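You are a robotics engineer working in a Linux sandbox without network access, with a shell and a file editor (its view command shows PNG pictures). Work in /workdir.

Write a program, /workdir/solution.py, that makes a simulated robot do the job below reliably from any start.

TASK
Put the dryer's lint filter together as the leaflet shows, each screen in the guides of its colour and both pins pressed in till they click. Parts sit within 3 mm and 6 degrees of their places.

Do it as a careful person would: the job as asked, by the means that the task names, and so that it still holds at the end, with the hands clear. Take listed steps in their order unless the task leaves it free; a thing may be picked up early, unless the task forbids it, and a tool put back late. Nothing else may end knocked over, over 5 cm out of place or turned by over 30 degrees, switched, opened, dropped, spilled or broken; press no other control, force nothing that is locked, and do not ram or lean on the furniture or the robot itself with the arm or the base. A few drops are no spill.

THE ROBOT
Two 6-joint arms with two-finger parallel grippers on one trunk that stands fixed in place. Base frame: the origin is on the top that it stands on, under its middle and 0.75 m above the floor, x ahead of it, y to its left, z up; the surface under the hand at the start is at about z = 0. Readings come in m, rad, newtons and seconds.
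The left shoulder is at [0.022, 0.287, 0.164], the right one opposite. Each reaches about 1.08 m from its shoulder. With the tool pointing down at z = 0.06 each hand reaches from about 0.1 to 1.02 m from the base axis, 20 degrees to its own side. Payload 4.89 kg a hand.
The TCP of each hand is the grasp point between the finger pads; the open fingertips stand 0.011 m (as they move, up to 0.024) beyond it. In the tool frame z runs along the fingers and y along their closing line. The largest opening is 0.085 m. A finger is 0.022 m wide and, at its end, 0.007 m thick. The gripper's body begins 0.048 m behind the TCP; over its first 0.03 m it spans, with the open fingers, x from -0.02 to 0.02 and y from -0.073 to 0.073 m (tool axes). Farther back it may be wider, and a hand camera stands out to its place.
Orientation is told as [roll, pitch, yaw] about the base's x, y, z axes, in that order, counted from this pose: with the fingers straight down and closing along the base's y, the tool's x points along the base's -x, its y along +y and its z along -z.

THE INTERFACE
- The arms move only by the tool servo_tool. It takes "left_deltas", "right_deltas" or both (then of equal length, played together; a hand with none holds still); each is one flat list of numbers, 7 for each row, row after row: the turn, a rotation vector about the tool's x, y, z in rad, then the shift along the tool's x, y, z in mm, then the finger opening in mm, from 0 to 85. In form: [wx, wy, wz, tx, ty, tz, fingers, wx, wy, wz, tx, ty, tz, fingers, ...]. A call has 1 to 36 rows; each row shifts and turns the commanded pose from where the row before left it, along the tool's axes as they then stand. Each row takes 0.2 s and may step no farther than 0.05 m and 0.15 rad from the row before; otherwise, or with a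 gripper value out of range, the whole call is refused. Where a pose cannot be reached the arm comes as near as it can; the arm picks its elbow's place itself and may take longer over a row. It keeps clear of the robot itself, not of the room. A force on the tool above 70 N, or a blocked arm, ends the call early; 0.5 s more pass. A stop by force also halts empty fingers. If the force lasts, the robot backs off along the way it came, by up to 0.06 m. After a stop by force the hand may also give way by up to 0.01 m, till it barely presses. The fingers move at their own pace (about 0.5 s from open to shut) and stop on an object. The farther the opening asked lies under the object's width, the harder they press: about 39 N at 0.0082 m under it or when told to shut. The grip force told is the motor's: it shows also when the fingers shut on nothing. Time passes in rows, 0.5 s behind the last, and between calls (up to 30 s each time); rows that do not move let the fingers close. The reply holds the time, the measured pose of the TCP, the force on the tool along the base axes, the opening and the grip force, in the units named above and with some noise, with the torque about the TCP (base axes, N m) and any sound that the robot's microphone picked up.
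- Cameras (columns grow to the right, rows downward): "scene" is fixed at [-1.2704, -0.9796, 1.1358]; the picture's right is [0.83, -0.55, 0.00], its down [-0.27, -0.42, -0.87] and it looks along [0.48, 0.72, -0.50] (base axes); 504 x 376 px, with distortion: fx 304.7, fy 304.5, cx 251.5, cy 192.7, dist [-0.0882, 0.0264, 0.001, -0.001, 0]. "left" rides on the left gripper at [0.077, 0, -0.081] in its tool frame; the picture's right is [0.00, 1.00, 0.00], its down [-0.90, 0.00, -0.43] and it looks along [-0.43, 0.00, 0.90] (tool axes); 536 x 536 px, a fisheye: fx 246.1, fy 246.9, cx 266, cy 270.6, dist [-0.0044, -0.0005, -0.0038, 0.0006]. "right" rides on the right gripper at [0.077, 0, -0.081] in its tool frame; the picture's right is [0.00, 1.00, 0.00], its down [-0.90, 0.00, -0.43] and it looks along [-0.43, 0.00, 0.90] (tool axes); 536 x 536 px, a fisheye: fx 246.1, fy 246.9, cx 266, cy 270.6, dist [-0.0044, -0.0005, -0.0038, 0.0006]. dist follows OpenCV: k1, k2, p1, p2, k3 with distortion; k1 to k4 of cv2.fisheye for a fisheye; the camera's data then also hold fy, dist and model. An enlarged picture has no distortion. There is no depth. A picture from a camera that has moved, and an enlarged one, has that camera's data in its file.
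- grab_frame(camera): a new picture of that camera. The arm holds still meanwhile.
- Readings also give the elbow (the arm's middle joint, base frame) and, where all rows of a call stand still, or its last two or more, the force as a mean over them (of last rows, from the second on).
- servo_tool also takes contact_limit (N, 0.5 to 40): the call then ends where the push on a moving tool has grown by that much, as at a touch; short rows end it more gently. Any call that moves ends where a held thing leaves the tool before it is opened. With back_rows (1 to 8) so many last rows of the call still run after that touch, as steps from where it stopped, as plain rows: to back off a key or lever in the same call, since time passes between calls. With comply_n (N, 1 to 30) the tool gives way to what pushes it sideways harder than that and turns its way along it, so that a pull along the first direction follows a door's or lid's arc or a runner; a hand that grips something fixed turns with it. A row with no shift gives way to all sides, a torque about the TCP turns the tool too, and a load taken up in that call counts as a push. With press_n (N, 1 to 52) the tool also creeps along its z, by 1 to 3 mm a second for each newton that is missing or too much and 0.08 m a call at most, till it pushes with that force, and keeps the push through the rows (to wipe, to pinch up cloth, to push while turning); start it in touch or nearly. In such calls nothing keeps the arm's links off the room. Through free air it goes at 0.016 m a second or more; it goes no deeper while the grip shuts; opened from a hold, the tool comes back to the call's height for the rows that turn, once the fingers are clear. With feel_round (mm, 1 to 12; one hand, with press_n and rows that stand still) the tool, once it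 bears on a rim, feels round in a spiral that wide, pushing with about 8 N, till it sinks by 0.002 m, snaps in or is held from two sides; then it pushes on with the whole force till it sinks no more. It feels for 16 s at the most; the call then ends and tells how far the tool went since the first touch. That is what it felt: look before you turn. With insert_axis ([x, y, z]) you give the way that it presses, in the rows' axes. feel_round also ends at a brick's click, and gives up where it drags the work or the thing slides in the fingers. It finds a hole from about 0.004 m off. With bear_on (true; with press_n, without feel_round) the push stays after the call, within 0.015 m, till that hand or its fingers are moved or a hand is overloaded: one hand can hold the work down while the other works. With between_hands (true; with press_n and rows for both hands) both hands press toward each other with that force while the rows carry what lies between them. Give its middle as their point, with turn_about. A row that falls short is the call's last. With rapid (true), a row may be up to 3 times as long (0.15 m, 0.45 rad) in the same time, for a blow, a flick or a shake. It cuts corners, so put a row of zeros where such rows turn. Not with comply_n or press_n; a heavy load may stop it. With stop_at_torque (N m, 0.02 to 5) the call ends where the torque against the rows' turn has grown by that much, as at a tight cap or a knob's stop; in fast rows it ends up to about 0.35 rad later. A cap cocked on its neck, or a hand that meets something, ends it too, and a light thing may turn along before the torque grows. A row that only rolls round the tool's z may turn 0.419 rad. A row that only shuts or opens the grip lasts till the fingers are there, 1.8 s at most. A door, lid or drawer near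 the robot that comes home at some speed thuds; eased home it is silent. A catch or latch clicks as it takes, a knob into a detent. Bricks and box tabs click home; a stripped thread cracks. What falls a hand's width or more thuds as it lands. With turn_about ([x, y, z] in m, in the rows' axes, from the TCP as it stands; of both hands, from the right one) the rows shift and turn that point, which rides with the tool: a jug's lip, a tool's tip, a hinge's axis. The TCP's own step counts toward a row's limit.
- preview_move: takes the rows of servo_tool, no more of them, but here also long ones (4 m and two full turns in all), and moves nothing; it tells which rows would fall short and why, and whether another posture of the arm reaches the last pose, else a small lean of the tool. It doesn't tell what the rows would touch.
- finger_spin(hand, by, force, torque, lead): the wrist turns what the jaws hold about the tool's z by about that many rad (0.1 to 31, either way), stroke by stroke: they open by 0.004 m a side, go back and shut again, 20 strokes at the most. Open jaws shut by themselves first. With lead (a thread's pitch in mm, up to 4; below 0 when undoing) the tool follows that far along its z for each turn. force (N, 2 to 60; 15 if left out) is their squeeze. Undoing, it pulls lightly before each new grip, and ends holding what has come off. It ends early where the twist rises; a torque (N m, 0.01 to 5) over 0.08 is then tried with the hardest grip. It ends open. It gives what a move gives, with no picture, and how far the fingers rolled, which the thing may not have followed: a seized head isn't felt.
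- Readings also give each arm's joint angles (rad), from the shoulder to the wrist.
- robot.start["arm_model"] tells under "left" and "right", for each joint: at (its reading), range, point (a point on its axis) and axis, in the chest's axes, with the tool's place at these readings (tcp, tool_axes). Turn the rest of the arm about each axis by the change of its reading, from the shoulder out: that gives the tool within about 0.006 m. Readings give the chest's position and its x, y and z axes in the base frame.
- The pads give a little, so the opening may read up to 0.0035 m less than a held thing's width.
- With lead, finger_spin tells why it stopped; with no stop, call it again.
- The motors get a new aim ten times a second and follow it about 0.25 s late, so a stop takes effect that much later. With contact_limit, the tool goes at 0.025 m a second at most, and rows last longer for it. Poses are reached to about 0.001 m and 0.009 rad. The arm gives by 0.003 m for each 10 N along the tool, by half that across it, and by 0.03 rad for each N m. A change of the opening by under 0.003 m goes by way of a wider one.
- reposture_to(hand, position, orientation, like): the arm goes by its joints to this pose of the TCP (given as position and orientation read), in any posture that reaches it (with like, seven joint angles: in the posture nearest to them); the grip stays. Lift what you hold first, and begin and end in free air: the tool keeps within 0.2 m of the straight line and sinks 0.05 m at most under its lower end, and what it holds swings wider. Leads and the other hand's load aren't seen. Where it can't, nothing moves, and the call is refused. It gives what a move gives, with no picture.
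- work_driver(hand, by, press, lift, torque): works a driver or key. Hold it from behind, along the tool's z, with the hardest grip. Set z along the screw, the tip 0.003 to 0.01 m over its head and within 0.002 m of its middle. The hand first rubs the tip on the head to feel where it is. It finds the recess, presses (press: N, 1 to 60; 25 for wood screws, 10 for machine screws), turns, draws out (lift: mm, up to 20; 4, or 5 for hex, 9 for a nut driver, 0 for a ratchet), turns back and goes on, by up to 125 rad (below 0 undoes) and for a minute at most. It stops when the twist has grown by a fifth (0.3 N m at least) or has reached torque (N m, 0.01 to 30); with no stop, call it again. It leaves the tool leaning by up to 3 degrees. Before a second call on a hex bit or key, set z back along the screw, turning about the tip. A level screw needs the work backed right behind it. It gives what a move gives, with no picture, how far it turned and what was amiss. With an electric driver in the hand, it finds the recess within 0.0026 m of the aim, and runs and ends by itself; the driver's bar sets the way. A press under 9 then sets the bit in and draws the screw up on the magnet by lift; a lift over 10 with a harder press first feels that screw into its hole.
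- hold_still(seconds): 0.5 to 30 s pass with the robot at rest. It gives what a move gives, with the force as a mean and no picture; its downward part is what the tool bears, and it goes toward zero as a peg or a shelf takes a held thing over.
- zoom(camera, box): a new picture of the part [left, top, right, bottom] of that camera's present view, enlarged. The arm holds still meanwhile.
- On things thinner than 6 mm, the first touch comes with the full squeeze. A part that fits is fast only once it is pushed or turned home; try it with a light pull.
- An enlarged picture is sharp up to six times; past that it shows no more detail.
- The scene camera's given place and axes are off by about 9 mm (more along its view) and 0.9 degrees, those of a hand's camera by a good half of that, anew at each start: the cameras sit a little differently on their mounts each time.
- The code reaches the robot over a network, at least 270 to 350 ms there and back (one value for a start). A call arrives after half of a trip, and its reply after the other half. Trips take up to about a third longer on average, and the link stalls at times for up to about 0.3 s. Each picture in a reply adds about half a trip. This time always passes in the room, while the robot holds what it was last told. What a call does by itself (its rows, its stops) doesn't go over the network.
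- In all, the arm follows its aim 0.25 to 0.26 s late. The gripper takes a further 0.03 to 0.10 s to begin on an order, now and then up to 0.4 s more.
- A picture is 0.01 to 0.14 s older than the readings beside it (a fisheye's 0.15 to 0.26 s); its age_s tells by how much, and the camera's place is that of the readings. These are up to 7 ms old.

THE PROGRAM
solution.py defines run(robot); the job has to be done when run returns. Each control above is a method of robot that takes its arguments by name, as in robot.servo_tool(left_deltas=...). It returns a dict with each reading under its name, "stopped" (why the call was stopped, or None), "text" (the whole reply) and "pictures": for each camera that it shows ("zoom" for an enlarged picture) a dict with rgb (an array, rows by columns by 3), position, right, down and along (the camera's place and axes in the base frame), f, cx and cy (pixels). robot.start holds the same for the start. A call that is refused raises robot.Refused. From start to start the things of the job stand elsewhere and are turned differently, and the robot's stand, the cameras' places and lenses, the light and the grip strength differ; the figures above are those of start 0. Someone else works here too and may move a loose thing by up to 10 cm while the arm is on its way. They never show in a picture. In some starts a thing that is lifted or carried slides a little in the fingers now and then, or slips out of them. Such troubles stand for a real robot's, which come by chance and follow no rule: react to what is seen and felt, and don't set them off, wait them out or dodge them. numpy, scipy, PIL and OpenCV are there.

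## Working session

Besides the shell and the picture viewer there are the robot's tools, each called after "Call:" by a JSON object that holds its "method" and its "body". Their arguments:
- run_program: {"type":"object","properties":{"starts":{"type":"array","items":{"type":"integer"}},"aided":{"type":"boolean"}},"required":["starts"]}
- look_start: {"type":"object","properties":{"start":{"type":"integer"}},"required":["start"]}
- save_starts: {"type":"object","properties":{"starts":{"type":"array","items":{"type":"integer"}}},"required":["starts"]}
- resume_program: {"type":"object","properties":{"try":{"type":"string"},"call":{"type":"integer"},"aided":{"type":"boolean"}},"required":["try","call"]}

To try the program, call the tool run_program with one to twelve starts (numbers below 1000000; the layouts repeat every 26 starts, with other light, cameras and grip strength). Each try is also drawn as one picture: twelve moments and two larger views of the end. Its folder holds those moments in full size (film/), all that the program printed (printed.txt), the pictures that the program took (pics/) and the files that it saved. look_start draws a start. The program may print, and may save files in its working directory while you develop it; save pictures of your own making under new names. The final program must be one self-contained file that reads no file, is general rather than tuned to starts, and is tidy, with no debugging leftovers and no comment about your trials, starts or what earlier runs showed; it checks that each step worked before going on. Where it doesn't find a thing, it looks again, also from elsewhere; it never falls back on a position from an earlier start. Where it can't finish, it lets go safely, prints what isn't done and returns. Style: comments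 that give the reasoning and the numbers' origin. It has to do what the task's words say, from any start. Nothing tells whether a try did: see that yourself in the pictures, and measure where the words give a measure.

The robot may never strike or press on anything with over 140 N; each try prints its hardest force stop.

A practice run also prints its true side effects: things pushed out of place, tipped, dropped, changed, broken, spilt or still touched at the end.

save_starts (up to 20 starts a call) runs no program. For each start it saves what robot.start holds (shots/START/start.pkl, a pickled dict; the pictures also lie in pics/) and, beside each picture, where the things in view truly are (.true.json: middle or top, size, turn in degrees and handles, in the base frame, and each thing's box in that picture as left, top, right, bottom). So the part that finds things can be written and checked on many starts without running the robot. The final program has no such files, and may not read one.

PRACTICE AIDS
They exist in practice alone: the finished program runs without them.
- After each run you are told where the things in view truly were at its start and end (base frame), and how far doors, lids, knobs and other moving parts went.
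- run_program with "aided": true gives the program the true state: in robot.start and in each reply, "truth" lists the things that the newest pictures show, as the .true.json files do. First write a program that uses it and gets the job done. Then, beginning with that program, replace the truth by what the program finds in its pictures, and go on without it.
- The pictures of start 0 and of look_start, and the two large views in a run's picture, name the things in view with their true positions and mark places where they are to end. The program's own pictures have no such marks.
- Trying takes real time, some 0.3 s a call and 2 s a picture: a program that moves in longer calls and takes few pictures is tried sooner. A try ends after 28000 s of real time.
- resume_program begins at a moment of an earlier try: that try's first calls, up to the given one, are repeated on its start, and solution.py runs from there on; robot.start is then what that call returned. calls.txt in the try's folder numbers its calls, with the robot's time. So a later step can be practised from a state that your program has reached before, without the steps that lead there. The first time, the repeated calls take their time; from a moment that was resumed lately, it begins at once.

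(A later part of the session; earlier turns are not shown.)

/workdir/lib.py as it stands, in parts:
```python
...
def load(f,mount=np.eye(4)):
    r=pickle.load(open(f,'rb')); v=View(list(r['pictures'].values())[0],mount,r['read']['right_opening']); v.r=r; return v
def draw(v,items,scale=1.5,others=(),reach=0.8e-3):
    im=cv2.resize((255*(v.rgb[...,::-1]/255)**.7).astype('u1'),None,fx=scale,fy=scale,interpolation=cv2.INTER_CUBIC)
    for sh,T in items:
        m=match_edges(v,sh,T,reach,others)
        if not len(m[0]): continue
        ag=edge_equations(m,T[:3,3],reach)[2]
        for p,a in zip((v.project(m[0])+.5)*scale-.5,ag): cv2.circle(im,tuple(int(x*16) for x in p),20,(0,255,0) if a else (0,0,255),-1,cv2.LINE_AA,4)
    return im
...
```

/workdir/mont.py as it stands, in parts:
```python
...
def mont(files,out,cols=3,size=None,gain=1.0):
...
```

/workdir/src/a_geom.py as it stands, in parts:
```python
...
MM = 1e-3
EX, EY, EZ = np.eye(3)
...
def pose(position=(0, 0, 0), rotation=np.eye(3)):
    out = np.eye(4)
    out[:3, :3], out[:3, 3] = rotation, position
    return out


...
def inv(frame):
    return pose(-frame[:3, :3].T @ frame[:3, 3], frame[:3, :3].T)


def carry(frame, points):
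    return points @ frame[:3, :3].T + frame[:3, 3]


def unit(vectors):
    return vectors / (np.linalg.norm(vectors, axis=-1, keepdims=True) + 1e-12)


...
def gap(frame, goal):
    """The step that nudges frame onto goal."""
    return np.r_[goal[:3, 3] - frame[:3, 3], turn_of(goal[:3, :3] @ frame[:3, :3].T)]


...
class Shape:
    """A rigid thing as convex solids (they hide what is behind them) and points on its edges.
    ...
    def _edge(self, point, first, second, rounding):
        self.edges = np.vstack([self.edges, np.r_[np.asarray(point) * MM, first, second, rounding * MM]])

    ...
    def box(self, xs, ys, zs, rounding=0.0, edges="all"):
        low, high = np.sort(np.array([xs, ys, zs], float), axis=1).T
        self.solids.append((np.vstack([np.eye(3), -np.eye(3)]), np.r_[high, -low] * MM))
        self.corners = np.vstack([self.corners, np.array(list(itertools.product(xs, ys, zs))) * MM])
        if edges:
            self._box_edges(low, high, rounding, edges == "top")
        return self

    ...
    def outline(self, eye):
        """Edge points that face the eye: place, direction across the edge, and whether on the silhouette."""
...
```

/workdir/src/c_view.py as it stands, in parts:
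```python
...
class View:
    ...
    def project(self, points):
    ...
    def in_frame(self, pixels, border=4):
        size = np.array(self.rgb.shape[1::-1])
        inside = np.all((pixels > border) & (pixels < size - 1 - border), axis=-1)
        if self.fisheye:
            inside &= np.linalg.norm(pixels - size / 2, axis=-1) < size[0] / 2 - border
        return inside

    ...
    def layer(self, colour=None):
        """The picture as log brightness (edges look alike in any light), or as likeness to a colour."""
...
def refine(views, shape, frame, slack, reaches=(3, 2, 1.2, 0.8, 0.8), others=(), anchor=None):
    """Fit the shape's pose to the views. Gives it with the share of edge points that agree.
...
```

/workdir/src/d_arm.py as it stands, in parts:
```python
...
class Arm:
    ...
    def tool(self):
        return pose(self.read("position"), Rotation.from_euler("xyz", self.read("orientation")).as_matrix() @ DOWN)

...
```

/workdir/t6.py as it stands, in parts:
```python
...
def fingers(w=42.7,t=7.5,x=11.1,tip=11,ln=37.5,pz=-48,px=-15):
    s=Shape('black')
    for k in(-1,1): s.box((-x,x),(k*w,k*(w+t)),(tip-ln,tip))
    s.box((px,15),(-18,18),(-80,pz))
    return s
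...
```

```bash
cd /workdir && cat lib.py mont.py t3.py t5.py; cat lay.txt | head -80
```

```text
import pickle,glob
for f in ('a_geom','b_parts','c_view'): exec(open(f'/workdir/src/{f}.py').read())
np.set_printoptions(precision=4,suppress=True,linewidth=200)
from mont import mont
def load(f,mount=np.eye(4)):
    r=pickle.load(open(f,'rb')); v=View(list(r['pictures'].values())[0],mount,r['read']['right_opening']); v.r=r; return v
def draw(v,items,scale=1.5,others=(),reach=0.8e-3):
    im=cv2.resize((255*(v.rgb[...,::-1]/255)**.7).astype('u1'),None,fx=scale,fy=scale,interpolation=cv2.INTER_CUBIC)
    for sh,T in items:
        m=match_edges(v,sh,T,reach,others)
        if not len(m[0]): continue
        ag=edge_equations(m,T[:3,3],reach)[2]
        for p,a in zip((v.project(m[0])+.5)*scale-.5,ag): cv2.circle(im,tuple(int(x*16) for x in p),20,(0,255,0) if a else (0,0,255),-1,cv2.LINE_AA,4)
    return im
def bundle(groups,build,dims,free,mount=np.eye(4),reaches=(2,1.5,1,.8,.8,.6),fitmount=True,planar=True,verbose=True):
    """groups: list of [views,pose]; fits poses, mount and the named dims"""
    dims=dict(dims)
    for reach in np.array(reaches)*MM:
        sh=build(**dims); alt=[build(**{**dims,k:dims[k]+1e-4}) for k in free]
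        n=6+6*len(groups)+len(free); A=[];b=[];ags=[]
        from scipy.spatial import cKDTree
        tree=cKDTree(sh.edges[:,:3])
        for gi,(views,T) in enumerate(groups):
            for v in views:
                if fitmount: v.mount=mount
                m=match_edges(v,sh,T,reach)
                if not len(m[0]): continue
                rows,side,ag=edge_equations(m,T[:3,3],reach); J=np.zeros((len(side),n))
                J[:,6+6*gi:12+6*gi]=rows
                rc,_,_=edge_equations(m,v.eye,reach); Rt=v.told[:3,:3]
                J[:,:3]=-rc[:,:3]@Rt; J[:,3:6]=-rc[:,3:]@Rt
                idx=tree.query(carry(inv(T),m[0]))[1]
                for k,a in enumerate(alt):
                    if len(a.edges)!=len(sh.edges): continue
                    J[:,6+6*len(groups)+k]=np.sum(rows[:,:3]*((a.edges[idx,:3]-sh.edges[idx,:3])/1e-4@T[:3,:3].T),1)
                A.append(J);b.append(side);ags.append(ag.mean())
        P=np.ones(n)*1.; pb=np.zeros(n)
        if not fitmount: P[:6]=1e9
        if planar:
            for gi in range(len(groups)): P[6+6*gi+(2 if planar==1 else 3):6+6*gi+5]=1e9
        x=np.linalg.lstsq(np.vstack(A+[np.diag(P)]),np.concatenate(b+[pb]),rcond=1e-14)[0]
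        mount=nudged(mount,x[:6])
        for gi,g in enumerate(groups): g[1]=nudged(g[1],x[6+6*gi:12+6*gi])
        for k,name in enumerate(free): dims[name]+=x[6+6*len(groups)+k]
    if fitmount:
        for g in groups:
            for v in g[0]: v.mount=mount
    if verbose: print('agree',np.round(ags,2),'rms',np.sqrt(np.mean(np.concatenate(b)**2)),'mount',gap(np.eye(4),mount),{k:round(float(dims[k]),2) for k in free})
    return mount,dims
import sys,cv2,numpy as np
def mont(files,out,cols=3,size=None,gain=1.0):
    ims=[]
    for f in files:
        im=cv2.imread(f) if isinstance(f,str) else f
        if size: im=cv2.resize(im,(size,int(size*im.shape[0]/im.shape[1])),interpolation=cv2.INTER_AREA if size<im.shape[1] else cv2.INTER_CUBIC)
        ims.append(np.clip(im*gain,0,255).astype(np.uint8))
    h=max(i.shape[0] for i in ims);w=max(i.shape[1] for i in ims)
    rows=(len(ims)+cols-1)//cols
    M=np.zeros((rows*h,cols*w,3),np.uint8)
    for k,i in enumerate(ims):
        M[k//cols*h:k//cols*h+i.shape[0],k%cols*w:k%cols*w+i.shape[1]]=i
    cv2.imwrite(out,M)
if __name__=='__main__':
    mont(sys.argv[4:],sys.argv[1],int(sys.argv[2]),int(sys.argv[3]))
from lib import *
import time
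def housing(ox=86.4,oy=45.1,wx=3.6,wy=3.6,top=52,lx=95.1,ly=54.1,lz=40,bx=106,br=12.1,hr=5.5,bz=52,gx=62,gg=2.9,gt=3.5,gy=35,gz=50,r1=17,r2=45,rt=3,ry0=17,ry1=33.1,rz=20):
    s=Shape().ring((-ox,ox),(-oy,oy),(0,top),(wx,wy,0),0.5,'top').ring((-lx,lx),(-ly,ly),(lz-3,lz),(8,8,0),0.5,'top',inner=False)
    for k in(-1,1):
        s.post(k*bx,(0,bz),br).circle(k*bx,bz,br,1).circle(k*bx,bz,hr,1,hole=True)
        for j in(-1,1):
            for x in(-gx,0,gx): s.box((x+j*gg,x+j*(gg+gt)),(k*gy,k*42),(3,gz),0.7,'top')
            s.box((j*r1,j*(r1-rt)),(k*ry0,k*ry1),(3,rz),0.7,'top').box((j*r2,j*(r2+rt)),(k*ry0,k*ry1),(3,rz),0.7,'top')
    return s
import inspect
D={k:p.default for k,p in inspect.signature(housing).parameters.items()}
if __name__=='__main__':
    H=housing(); V={f.split('/')[-1][:-4]:load(f) for f in sorted(glob.glob('runs/004_start6/h*.pkl'))}
    Ts={}
    for n in('h0','h1','h2','h3','h5','h6'):
        t=time.time();c=sweep(V[n],H,0,.052,[.32,0],.06,1.5e-3)
        T,q=refine([V[n]],H,c[0],[.01,.01,.01,.02,.02,.1]); Ts[n]=T; print(n,gap(np.eye(4),T),q,time.time()-t)
    from scipy.optimize import least_squares
    def res(x):
        M=nudged(np.eye(4),x); W={n:V[n].told@M@inv(V[n].told)@T for n,T in Ts.items()}; r=[]
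        for g in(('h0','h1','h2'),('h3','h5','h6')):
            c=np.mean([W[n][:3,3] for n in g],0)*[1,1,0]
            for n in g: r+=list(W[n][:3,3]-c)+list(W[n][:2,2]*.05)
        return np.r_[r,x[3:]*.01]
    x=least_squares(res,np.zeros(6)).x; M=nudged(np.eye(4),x); print(x,res(x))
    def lev(n):
        T=V[n].told@M@inv(V[n].told)@Ts[n]; return pose(T[:3,3]*[1,1,0],turn(EZ*np.arctan2(T[1,0],T[0,0])))
    G=[[[V[n] for n in V if n[1] in'012'],lev('h1')],[[V[n] for n in V if n[1] in'3456'],lev('h3')]]
    M,_=bundle(G,housing,D,[],M)
    M,D=bundle(G,housing,D,[k for k in D],M,reaches=(2,2,2,2,1.5,1.5,1,1,.8,.8,.6,.6))
    for g in G: print(gap(np.eye(4),g[1]))
    H=housing(**D)
    mont([draw(V[n],[(H,G[n[1]>'2'][1])]) for n in('h1_0','h1_1','h4_0','h5_2')],'v/a.png',2)
from lib import *
from t3 import housing,D
import inspect
M=nudged(np.eye(4),np.array([0.0045,-0.0014,0.0027,-0.0087,-0.003,0.0082]))
L=lambda p:[load(f,M) for f in sorted(glob.glob(f'runs/005_start18/{p}.pkl'))]
P=lambda x,y,z,a:pose([x,y,z],turn(EZ*np.radians(a)))
def scan(G,build,D,k,vals):
    sc=[]
    for x in vals:
        sh=build(**{**D,k:x}); s=0;n=0
        for vs,T in G:
            for v in vs:
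                m=match_edges(v,sh,T,1e-3); s+=np.sum(m[3]*np.exp(-(m[2]/4e-4)**2)); n+=len(m[2])
        sc.append(s/n)
    D[k]=float(vals[np.argmax(sc)]); print(k,D[k],end='; ')
G=[[L('h?'),P(.29,.018,0,-90)]]
D.update(bz=47,lz=36,lx=94.1)
for k,v in (('bz',np.arange(40,53,.5)),('lz',np.arange(30,45,.5)),('rz',np.arange(14,30,.5)),('gz',np.arange(44,53,.5))): scan(G,housing,D,k,v)
M,D=bundle(G,housing,D,list(D),M,reaches=(2,1.5,1.5,1,1,.8,.8,.6,.6));print(gap(np.eye(4),G[0][1]))
ims=[draw(v,[(housing(**D),G[0][1])]) for v in G[0][0][1:5:3]]
def cover(x=89.5,y=49.1,h=31,hx=35,hy=7,ht=47,bx=106,br=12.1,hr=5.5,lz=6.5,l0=2.5):
    s=Shape().box((-x,x),(-y,y),(0,h),.5).box((-hx,hx),(-hy,hy),(h,ht),2,'top')
    for k in(-1,1): s.post(k*bx,(l0,lz),br).circle(k*bx,lz,br,1).circle(k*bx,lz,hr,1,hole=True)
    return s
def seal(x=92.5,y=52.5,h=6,bx=6,by=7): return Shape('black').ring((-x,x),(-y,y),(0,h),(bx,by,0),.8)
def screen(y=39,z=31,t=2,by=6,bz=6,colour='orange'): return Shape(colour).ring((-t,t),(-y,y),(-z,z),(0,by,bz),.7)
def foam(x=12.1,y=39,z=30.1): return Shape('blue').box((-x,x),(-y,y),(-z,z),2.5)
df=lambda f:{k:p.default for k,p in inspect.signature(f).parameters.items() if k!='colour'}
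G=[[L('c?'),P(.378,-.245,.008,-88)]];D=df(cover)
for k,v in (('h',np.arange(26,38,.5)),('lz',np.arange(3,12,.5)),('x',np.arange(87,92,.5)),('hx',np.arange(30,40,.5))): scan(G,cover,D,k,v)
_,D=bundle(G,cover,D,list(D),M,fitmount=False);print(gap(np.eye(4),G[0][1]))
ims+=[draw(G[0][0][3],[(cover(**D),G[0][1])])]
G=[[L('r?'),P(.248,-.249,.02,-88)]];D=df(seal)
_,D=bundle(G,seal,D,list(D),M,fitmount=False);print(gap(np.eye(4),G[0][1]))
G=[[L('[st]?'),P(.365,.198,.039,-90)]];D=df(screen)
_,D=bundle(G,screen,D,list(D),M,fitmount=False);print(gap(np.eye(4),G[0][1]))
ims+=[draw(G[0][0][0],[(screen(**D),G[0][1])])]
G=[[L('f?'),P(.12,.135,.03,-29)]];D=df(foam)
_,D=bundle(G,foam,D,list(D),M,fitmount=False);print(gap(np.eye(4),G[0][1]))
mont(ims,'v/a.png',2)
== 0 L [0.3309, 0.2037, 0.3345] [0.0, -0.002, 0.0] R [0.5468, -0.1249, 0.2904] [0.002, 0.0, 0.0] [0.0001, -0.0, 0.164] [-1.2704 -0.9796  1.1358]
   cream trolley [0.488, 0.525, 0.382] [0.235, 0.376, 0.684] -90.0  [0.04, 0.724] 
   filter cover [0.391, -0.254, 0.032] [0.236, 0.098, 0.047] -90.0  [0.008, 0.055] 
   filter foam block [0.142, 0.272, 0.03] [0.024, 0.078, 0.06] 26.0  [0.0, 0.06] 
   filter foam block [0.383, 0.085, 0.03] [0.024, 0.078, 0.06] -99.0  [0.0, 0.06] 
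   filter housing [0.186, 0.017, 0.026] [0.236, 0.108, 0.052] -55.0  [0.0, 0.052] 
   green mesh screen [0.365, 0.308, 0.039] [0.004, 0.078, 0.062] -90.0  [0.008, 0.07] 
   lint filter fittings board [0.325, -0.254, 0.01] [0.246, 0.25, 0.02] -90.0  [0.0, 0.02] 
   lint filter leaflet [0.56, 0.018, 0.133] [0.42, 0.193, 0.265] -90.0  [0.0, 0.265] 
   lint filter parts board [0.31, 0.253, 0.017] [0.17, 0.22, 0.034] -90.0  [0.0, 0.034] 
   locking pin [0.358, 0.152, 0.02] [0.021, 0.021, 0.04] 55.0  [0.0, 0.04] 
   locking pin [0.38, 0.035, 0.02] [0.021, 0.021, 0.04] -115.0  [0.0, 0.04] 
   orange mesh screen [0.365, 0.198, 0.039] [0.004, 0.078, 0.062] -90.0  [0.008, 0.07] 
   purple mesh screen [0.365, 0.253, 0.039] [0.004, 0.078, 0.062] -90.0  [0.008, 0.07] 
   seal frame [0.261, -0.254, 0.023] [0.185, 0.105, 0.006] -90.0  [0.02, 0.026] 
   trolley castor [0.307, 0.433, 0.028] None None  None {'moves': 'turns', 'axis': [0.0, 0.0, 1.0], 'pivot': [0.311, 0.433, 0.0], 'now': 0.0, 'shut_open': [0.0, 360.0]}
   trolley wheel [0.302, 0.433, 0.015] None None  None {'moves': 'turns', 'axis': [0.0, -1.0, 0.0], 'pivot': [0.302, 0.433, 0.015], 'now': 0.0, 'shut_open': [0.0, 360.0]}
== 1 L [0.2701, 0.279, 0.3509] [0.0, 0.0, 0.0] R [0.4744, -0.0156, 0.2819] [0.0, 0.0, 0.0] [-0.0001, 0.0001, 0.1639] [-0.4204 -0.4952  1.4126]
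   cream trolley [0.488, 0.525, 0.382] [0.235, 0.376, 0.684] -90.0  [0.04, 0.724] 
   filter cover [0.38, -0.246, 0.032] [0.236, 0.098, 0.047] -91.0  [0.008, 0.055] 
   filter foam block [0.077, 0.161, 0.03] [0.024, 0.078, 0.06] 37.0  [0.0, 0.06] 
   filter foam block [0.182, 0.058, 0.03] [0.024, 0.078, 0.06] -162.0  [0.0, 0.06] 
   filter housing [0.319, 0.026, 0.026] [0.236, 0.108, 0.052] -112.0  [0.0, 0.052] 
   green mesh screen [0.388, 0.312, 0.039] [0.004, 0.078, 0.062] -90.0  [0.008, 0.07] 
   lint filter fittings board [0.314, -0.245, 0.01] [0.246, 0.25, 0.02] -91.0  [0.0, 0.02] 
   lint filter leaflet [0.56, 0.018, 0.133] [0.42, 0.193, 0.265] -90.0  [0.0, 0.265] 
   lint filter parts board [0.332, 0.258, 0.017] [0.17, 0.22, 0.034] -90.0  [0.0, 0.034] 
   locking pin [0.181, 0.312, 0.02] [0.021, 0.021, 0.04] -141.0  [0.0, 0.04] 
   locking pin [0.277, 0.189, 0.028] [0.021, 0.021, 0.04] 37.0  [0.008, 0.048] 
   orange mesh screen [0.387, 0.202, 0.039] [0.004, 0.078, 0.062] -90.0  [0.008, 0.07] 
   purple mesh screen [0.387, 0.257, 0.039] [0.004, 0.078, 0.062] -90.0  [0.008, 0.07] 
   seal frame [0.25, -0.245, 0.023] [0.185, 0.105, 0.006] -91.0  [0.02, 0.026] 
   trolley castor [0.307, 0.433, 0.028] None None  None {'moves': 'turns', 'axis': [0.0, 0.0, 1.0], 'pivot': [0.311, 0.433, 0.0], 'now': 0.0, 'shut_open': [0.0, 360.0]}
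   trolley wheel [0.302, 0.433, 0.015] None None  None {'moves': 'turns', 'axis': [0.0, -1.0, 0.0], 'pivot': [0.302, 0.433, 0.015], 'now': 0.0, 'shut_open': [0.0, 360.0]}
== 2 L [0.3448, 0.179, 0.3562] [0.0, 0.0, 0.0] R [0.5487, -0.118, 0.3117] [0.0, 0.0, 0.0] [-0.0, 0.0001, 0.1639] [-1.3692 -0.2446  1.3149]
   cream trolley [0.488, 0.525, 0.382] [0.235, 0.376, 0.684] -90.0  [0.04, 0.724] 
   filter cover [0.376, -0.269, 0.032] [0.236, 0.098, 0.047] -95.0  [0.008, 0.055] 
   filter foam block [0.089, 0.278, 0.03] [0.024, 0.078, 0.06] -84.0  [0.0, 0.06] 
   filter foam block [0.226, 0.121, 0.03] [0.024, 0.078, 0.06] 40.0  [0.0, 0.06] 
   filter housing [0.227, -0.019, 0.026] [0.236, 0.108, 0.052] 167.0  [0.0, 0.052] 
   green mesh screen [0.365, 0.308, 0.039] [0.004, 0.078, 0.062] -90.0  [0.008, 0.07] 
   lint filter fittings board [0.31, -0.264, 0.01] [0.246, 0.25, 0.02] -95.0  [0.0, 0.02] 
   lint filter leaflet [0.561, 0.007, 0.133] [0.42, 0.193, 0.265] -90.0  [0.0, 0.265] 
   lint filter parts board [0.31, 0.253, 0.017] [0.17, 0.22, 0.034] -90.0  [0.0, 0.034] 
   locking pin [0.16, 0.215, 0.02] [0.021, 0.021, 0.04] -16.0  [0.0, 0.04] 
   locking pin [0.351, 0.126, 0.02] [0.021, 0.021, 0.04] 26.0  [0.0, 0.04] 
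   orange mesh screen [0.365, 0.198, 0.039] [0.004, 0.078, 0.062] -90.0  [0.008, 0.07] 
   purple mesh screen [0.365, 0.253, 0.039] [0.004, 0.078, 0.062] -90.0  [0.008, 0.07] 
   seal frame [0.247, -0.259, 0.023] [0.185, 0.105, 0.006] -95.0  [0.02, 0.026] 
   trolley castor [0.307, 0.433, 0.028] None None  None {'moves': 'turns', 'axis': [0.0, 0.0, 1.0], 'pivot': [0.311, 0.433, 0.0], 'now': 0.0, 'shut_open': [0.0, 360.0]}
   trolley wheel [0.302, 0.433, 0.015] None None  None {'moves': 'turns', 'axis': [0.0, -1.0, 0.0], 'pivot': [0.302, 0.433, 0.015], 'now': 0.0, 'shut_open': [0.0, 360.0]}
== 3 L [0.4735, 0.7078, 0.2719] [0.0, 0.0, 0.0] R [0.5463, -0.1287, 0.357] [0.0, 0.0, 0.0] [-0.0001, -0.0001, 0.164] [-1.1478 -0.9621  1.2985]
   cream trolley [0.488, 0.475, 0.382] [0.235, 0.376, 0.684] -90.0  [0.04, 0.724] 
   filter cover [0.375, -0.288, 0.032] [0.236, 0.098, 0.047] -87.0  [0.008, 0.055] 
   filter foam block [0.155, 0.288, 0.012] [0.024, 0.078, 0.06] 131.0 90 [0.0, 0.024] 
   filter foam block [0.502, 0.253, 0.03] [0.024, 0.078, 0.06] 72.0  [0.0, 0.06] 
   filter housing [0.225, -0.029, 0.026] [0.236, 0.108, 0.052] -14.0  [0.0, 0.052] 
   green mesh screen [0.365, 0.258, 0.039] [0.004, 0.078, 0.062] -90.0  [0.008, 0.07] 
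   iron plug [0.738, 0.84, 0.18] [0.036, 0.04, 0.043] -90.0 90 [0.16, 0.2] 
   lint filter leaflet [0.56, -0.032, 0.133] [0.42, 0.193, 0.265] -90.0  [0.0, 0.265] 
   lint roller [0.34, 0.67, 0.026] [0.217, 0.051, 0.051] -6.0  [0.0, 0.051] {'handles': [[0.284, 0.676, 0.026]]}
   locking pin [0.154, 0.119, 0.02] [0.021, 0.021, 0.04] 107.0  [0.0, 0.04] 
   locking pin [0.425, -0.009, 0.02] [0.021, 0.021, 0.04] 26.0  [0.0, 0.04] 
   orange mesh screen [0.365, 0.148, 0.039] [0.004, 0.078, 0.062] -90.0  [0.008, 0.07] 
   purple mesh screen [0.365, 0.203, 0.039] [0.004, 0.078, 0.062] -90.0  [0.008, 0.07] 
   seal frame [0.245, -0.295, 0.023] [0.185, 0.105, 0.006] -87.0  [0.02, 0.026] 
   small spray bottle [0.58, 0.74, 0.112] [0.099, 0.052, 0.225] -70.0  [0.0, 0.225] 
   small spray bottle trigger [0.57, 0.769, 0.18] None None  None {'handles': [[0.567, 0.775, 0.175]], 'moves': 'turns', 'axis': [-0.94, -0.34, 0.0], 'pivot': [0.571, 0.765, 0.203], 'now': -0.0, 'shut_open': [0.0, 20.0]}
== 4 L [0.3224, 0.2169, 0.3595] [0.0, 0.0, 0.0] R [0.6122, -0.1685, 0.3149] [0.0, 0.0, 0.0] [0.0001, -0.0001, 0.1641] [-0.7084 -0.8028  1.0753]
   cream trolley [0.488, 0.525, 0.382] [0.235, 0.376, 0.684] -90.0  [0.04, 0.724] 
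   filter cover [0.379, -0.251, 0.032] [0.236, 0.098, 0.047] -89.0  [0.008, 0.055] 
   filter foam block [0.05, 0.15, 0.03] [0.024, 0.078, 0.06] 156.0  [0.0, 0.06] 
   filter foam block [0.319, 0.148, 0.03] [0.024, 0.078, 0.06] 82.0  [0.0, 0.06] 
   filter housing [0.272, -0.004, 0.026] [0.236, 0.108, 0.052] -7.0  [0.0, 0.052] 
   green mesh screen [0.365, 0.308, 0.039] [0.004, 0.078, 0.062] -90.0  [0.008, 0.07] 
   lint filter fittings board [0.313, -0.252, 0.01] [0.246, 0.25, 0.02] -89.0  [0.0, 0.02] 
   lint filter leaflet [0.56, 0.018, 0.133] [0.42, 0.193, 0.265] -90.0  [0.0, 0.265] 
   lint filter parts board [0.31, 0.253, 0.017] [0.17, 0.22, 0.034] -90.0  [0.0, 0.034] 
   locking pin [0.21, 0.153, 0.02] [0.021, 0.021, 0.04] -156.0  [0.0, 0.04] 
   locking pin [0.398, 0.121, 0.02] [0.021, 0.021, 0.04] -172.0  [0.0, 0.04] 
```

View /workdir/start0/pics/000_scene.png

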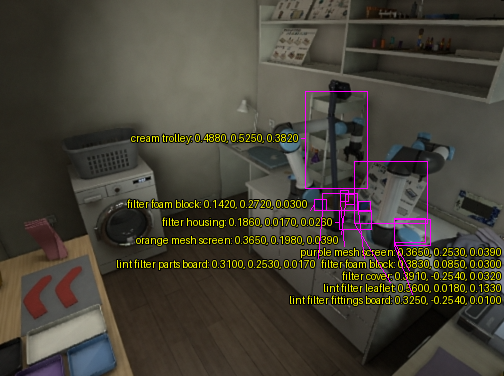

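```bash
cd /workdir && ls runs/006_start3 runs/006_start3/pics && cat > t7.py <<'E'
from lib import *
ims=[]
for s in (3,12,15,19,21,24):
    v=load(f'runs/006_start{s}/fingers.pkl'); ims.append((255*(v.rgb[...,::-1]/255)**.6).astype('u1'))
mont(ims,'v/a.png',3)
r=pickle.load(open('runs/006_start3/fish1.pkl','rb'))
print(r['read'])
E
python3 t7.py
```

```text
runs/006_start3:
calls.txt
film
film.png
fingers.pkl
fingers2.pkl
fish0.pkl
fish1.pkl
fish2.pkl
h0.pkl
h1.pkl
h2.pkl
h3.pkl
pics
printed.txt
scene.pkl
solution.py
tile0.pkl
tile1.pkl
tile2.pkl

runs/006_start3/pics:
000_left.json
000_left.png
000_right.json
000_right.png
000_scene.json
000_scene.png
005_zoom.json
005_zoom.png
006_right.json
006_right.png
009_right.json
009_right.png
010_zoom.json
010_zoom.png
011_zoom.json
011_zoom.png
012_zoom.json
012_zoom.png
016_right.json
016_right.png
017_zoom.json
017_zoom.png
021_zoom.json
021_zoom.png
024_zoom.json
024_zoom.png
028_zoom.json
028_zoom.png
029_zoom.json
029_zoom.png
030_zoom.json
030_zoom.png
{'stopped': None, 'text': "time_s: 9.6\nleft_position: [0.4247, 0.6509, 0.5408]\nleft_orientation: [-0.009, 0.005, 0.0]\nleft_wrist_force: [0.3, -0.1, 0.0]\nleft_moment: [0.01, -0.03, -0.02]\nleft_opening: 0.085\nleft_grip_force: 0.0\nleft_joint angles: [-0.881, -0.063, 0.0, 1.11, 1.037, 1.569, -0.881]\nleft_elbow: [0.0476, 0.3934, 0.5887]\nright_position: [0.3402, -0.0265, 0.2998]\nright_orientation: [-0.002, 0.0, 0.0]\nright_wrist_force: [-0.1, -0.9, 0.1]\nright_moment: [0.02, 0.01, 0.0]\nright_opening: 0.0851\nright_grip_force: 0.1\nright_joint angles: [0.672, -0.058, 0.0, 1.747, 1.688, 1.571, 0.672]\nright_elbow: [0.0347, -0.4314, 0.5858]\nright joints allow a turn about the tool's z of: [2.269, -3.665]\nchest position: [-0.0001, -0.0001, 0.164]\nchest axes: [[1.0,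 0.0001, 0.0], [-0.0001, 1.0, 0.0], [0.0, 0.0, 1.0]]\nhardest press of base, trunk or arm so far: 56 N\nstops so far: 1", 'time_s': 9.6, 'left_position': [0.4247, 0.6509, 0.5408], 'left_orientation': [-0.009, 0.005, 0.0], 'left_wrist_force': [0.3, -0.1, 0.0], 'left_moment': [0.01, -0.03, -0.02], 'left_opening': 0.085, 'left_grip_force': 0.0, 'left_joint angles': [-0.881, -0.063, 0.0, 1.11, 1.037, 1.569, -0.881], 'left_elbow': [0.0476, 0.3934, 0.5887], 'right_position': [0.3402, -0.0265, 0.2998], 'right_orientation': [-0.002, 0.0, 0.0], 'right_wrist_force': [-0.1, -0.9, 0.1], 'right_moment': [0.02, 0.01, 0.0], 'right_opening': 0.0851, 'right_grip_force': 0.1, 'right_joint angles': [0.672, -0.058, 0.0, 1.747, 1.688, 1.571, 0.672], 'right_elbow': [0.0347, -0.4314, 0.5858], "right joints allow a turn about the tool's z of": [2.269, -3.665], 'chest position': [-0.0001, -0.0001, 0.164], 'chest axes': [[1.0, 0.0001, 0.0], [-0.0001, 1.0, 0.0], [0.0, 0.0, 1.0]], 'hardest press of base, trunk or arm so far': '56 N', 'stops so far': 1}
```

View /workdir/v/a.png

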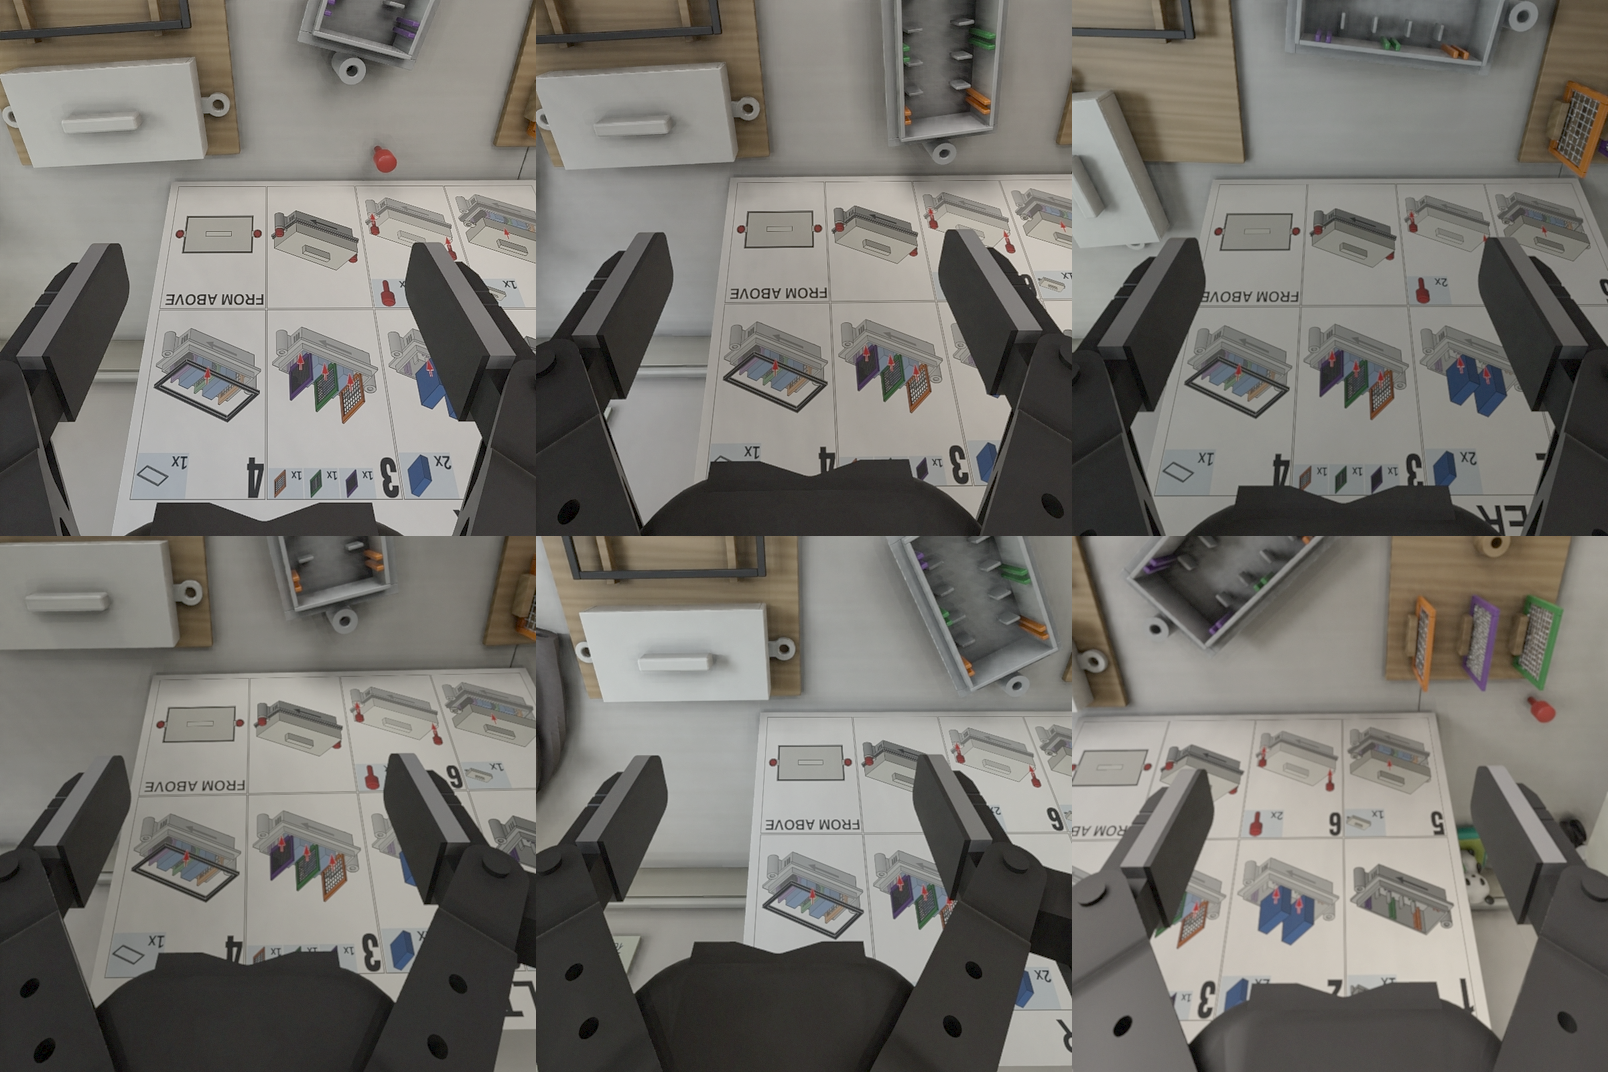

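```bash
cd /workdir && cat > t8.py <<'E'
from lib import *
from t3 import housing,D
import time,inspect
def pads(w=42.7,tip=11,x=11,s0=1.3,s1=7.5,z0=-26.5,px=18,pz=-48,py0=11,py1=19):
    s=Shape()
    for k in(-1,1):
        s.box((-x,x),(k*w,k*(w+s1)),(z0,tip),edges=None)
        L=lambda a,b,n1,n2,n:[s._edge(p,n1,n2,0) for p in np.linspace(a,b,n)]
        L([-x,k*w,-20],[-x,k*w,5],-EX,-k*EY,12)
        L([-6,k*w,tip],[6,k*w,tip],EZ,-k*EY,6)
        L([x,k*(w+s0),-24],[x,k*(w+s0),6],EX,-k*EY,12)
        L([x,k*(w+s1),-24],[x,k*(w+s1),2],EX,k*EY,12)
        L([x,k*(w+2.5),z0],[x,k*(w+6.5),z0],EX,-EZ,4)
    return s
def coarse(v,sh):
    eye=carry(inv(v.tool),v.eye); p,a,_=sh.outline(eye); P=carry(v.tool,p); A=a@v.tool[:3,:3].T
    t=unit(v.project(P+np.cross(A,v.eye-P)*1e-3)-v.project(P)); head=((t@[1,1j])*1j)**2
    lay=cv2.GaussianBlur(v.layer(),(0,0),2.)
    sl=cv2.Sobel(lay,cv2.CV_32F,1,0)+1j*cv2.Sobel(lay,cv2.CV_32F,0,1)
    f=np.mean(sl**2,2)/(np.mean(abs(sl)**2,2)+.4**2)
    g=np.arange(-16,16.1,.8)*MM
    S=np.array(list(itertools.product(g,g,g[::2])))
    px=np.rint(v.project(P[None]-(S@v.told[:3,:3].T)[:,None])).astype(int); ok=v.in_frame(px); px=px.clip(0,535)
    sc=((f[px[...,1],px[...,0]]*head.conj()).real*ok).mean(1)
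    return S[sc.argmax()],sc.max()
if __name__=='__main__':
    ims=[];F=pads()
    for s in (3,12,15,19,21,24):
      for n in('fingers','fingers2'):
        v=load(f'runs/006_start{s}/{n}.pkl'); v.fingers=None; t=time.time()
        d,q=coarse(v,F); v.mount=pose(d)
        T,a=refine([v],F,v.tool,[.01]*3+[.03]*3,(1.2,.8,.5,.5))
        v.mount=inv(v.told)@v.tool@inv(T)@v.camera
        print(s,n,d,q,time.time()-t,a,gap(np.eye(4),v.mount))
        if n=='fingers2': ims.append(draw(v,[(F,v.tool)],1.0))
    mont(ims,'v/a.png',3)
E
python3 t8.py
```

```text
3 fingers [ 0.     -0.0048  0.0064] 0.7153643052196618 2.107259750366211 0.9239130434782609 [-0.0003 -0.006   0.007  -0.0193  0.0056 -0.0005]
3 fingers2 [ 0.     -0.0048  0.0048] 0.6650007555499082 1.29360032081604 0.9456521739130435 [-0.0025 -0.0038  0.0049  0.0077  0.0192 -0.0075]
12 fingers [-0.0008 -0.0024  0.0016] 0.8051813127263299 0.8117432594299316 0.967391304347826 [-0.0006 -0.0026  0.002  -0.0096  0.0017  0.004 ]
12 fingers2 [-0.0008 -0.0024  0.0016] 0.6897626591048848 1.2806518077850342 0.967391304347826 [-0.0005 -0.0025  0.002  -0.0093  0.0005  0.0051]
15 fingers [-0.0008 -0.0032  0.0048] 0.7721207966076922 1.0776095390319824 0.9347826086956522 [-0.0004 -0.0025  0.0047  0.0009  0.0001  0.0017]
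15 fingers2 [-0.0008 -0.0032  0.0048] 0.7051025806389594 0.683201789855957 0.9782608695652174 [-0.0005 -0.0032  0.0051 -0.0049 -0.0014 -0.0021]
19 fingers [ 0.0032  0.0008 -0.0048] 0.7935720678394796 0.6180460453033447 0.9021739130434783 [ 0.0037  0.0011 -0.0045  0.0001  0.0024  0.0073]
19 fingers2 [ 0.004   0.0008 -0.0048] 0.6344108795920118 0.5853686332702637 0.967391304347826 [ 0.0038  0.0007 -0.0046 -0.004   0.0019  0.0059]
21 fingers [ 0.0048  0.     -0.0096] 0.7800528636673676 0.7785229682922363 0.9456521739130435 [ 0.0045  0.0003 -0.0083 -0.0001  0.0038  0.0029]
21 fingers2 [ 0.0048 -0.0008 -0.008 ] 0.7426439151744112 0.5504891872406006 0.9565217391304348 [ 0.0049 -0.002  -0.0075 -0.0181  0.0002  0.0037]
24 fingers [-0.0008 -0.0032 -0.0032] 0.7486304171002613 0.5792615413665771 0.8695652173913043 [-0.0007 -0.0027 -0.0026  0.0005  0.0029  0.0069]
24 fingers2 [-0.0008 -0.0032 -0.0032] 0.7444528164905363 0.5753359794616699 0.9891304347826086 [-0.0003 -0.003  -0.0024 -0.0028 -0.0009  0.0067]
```

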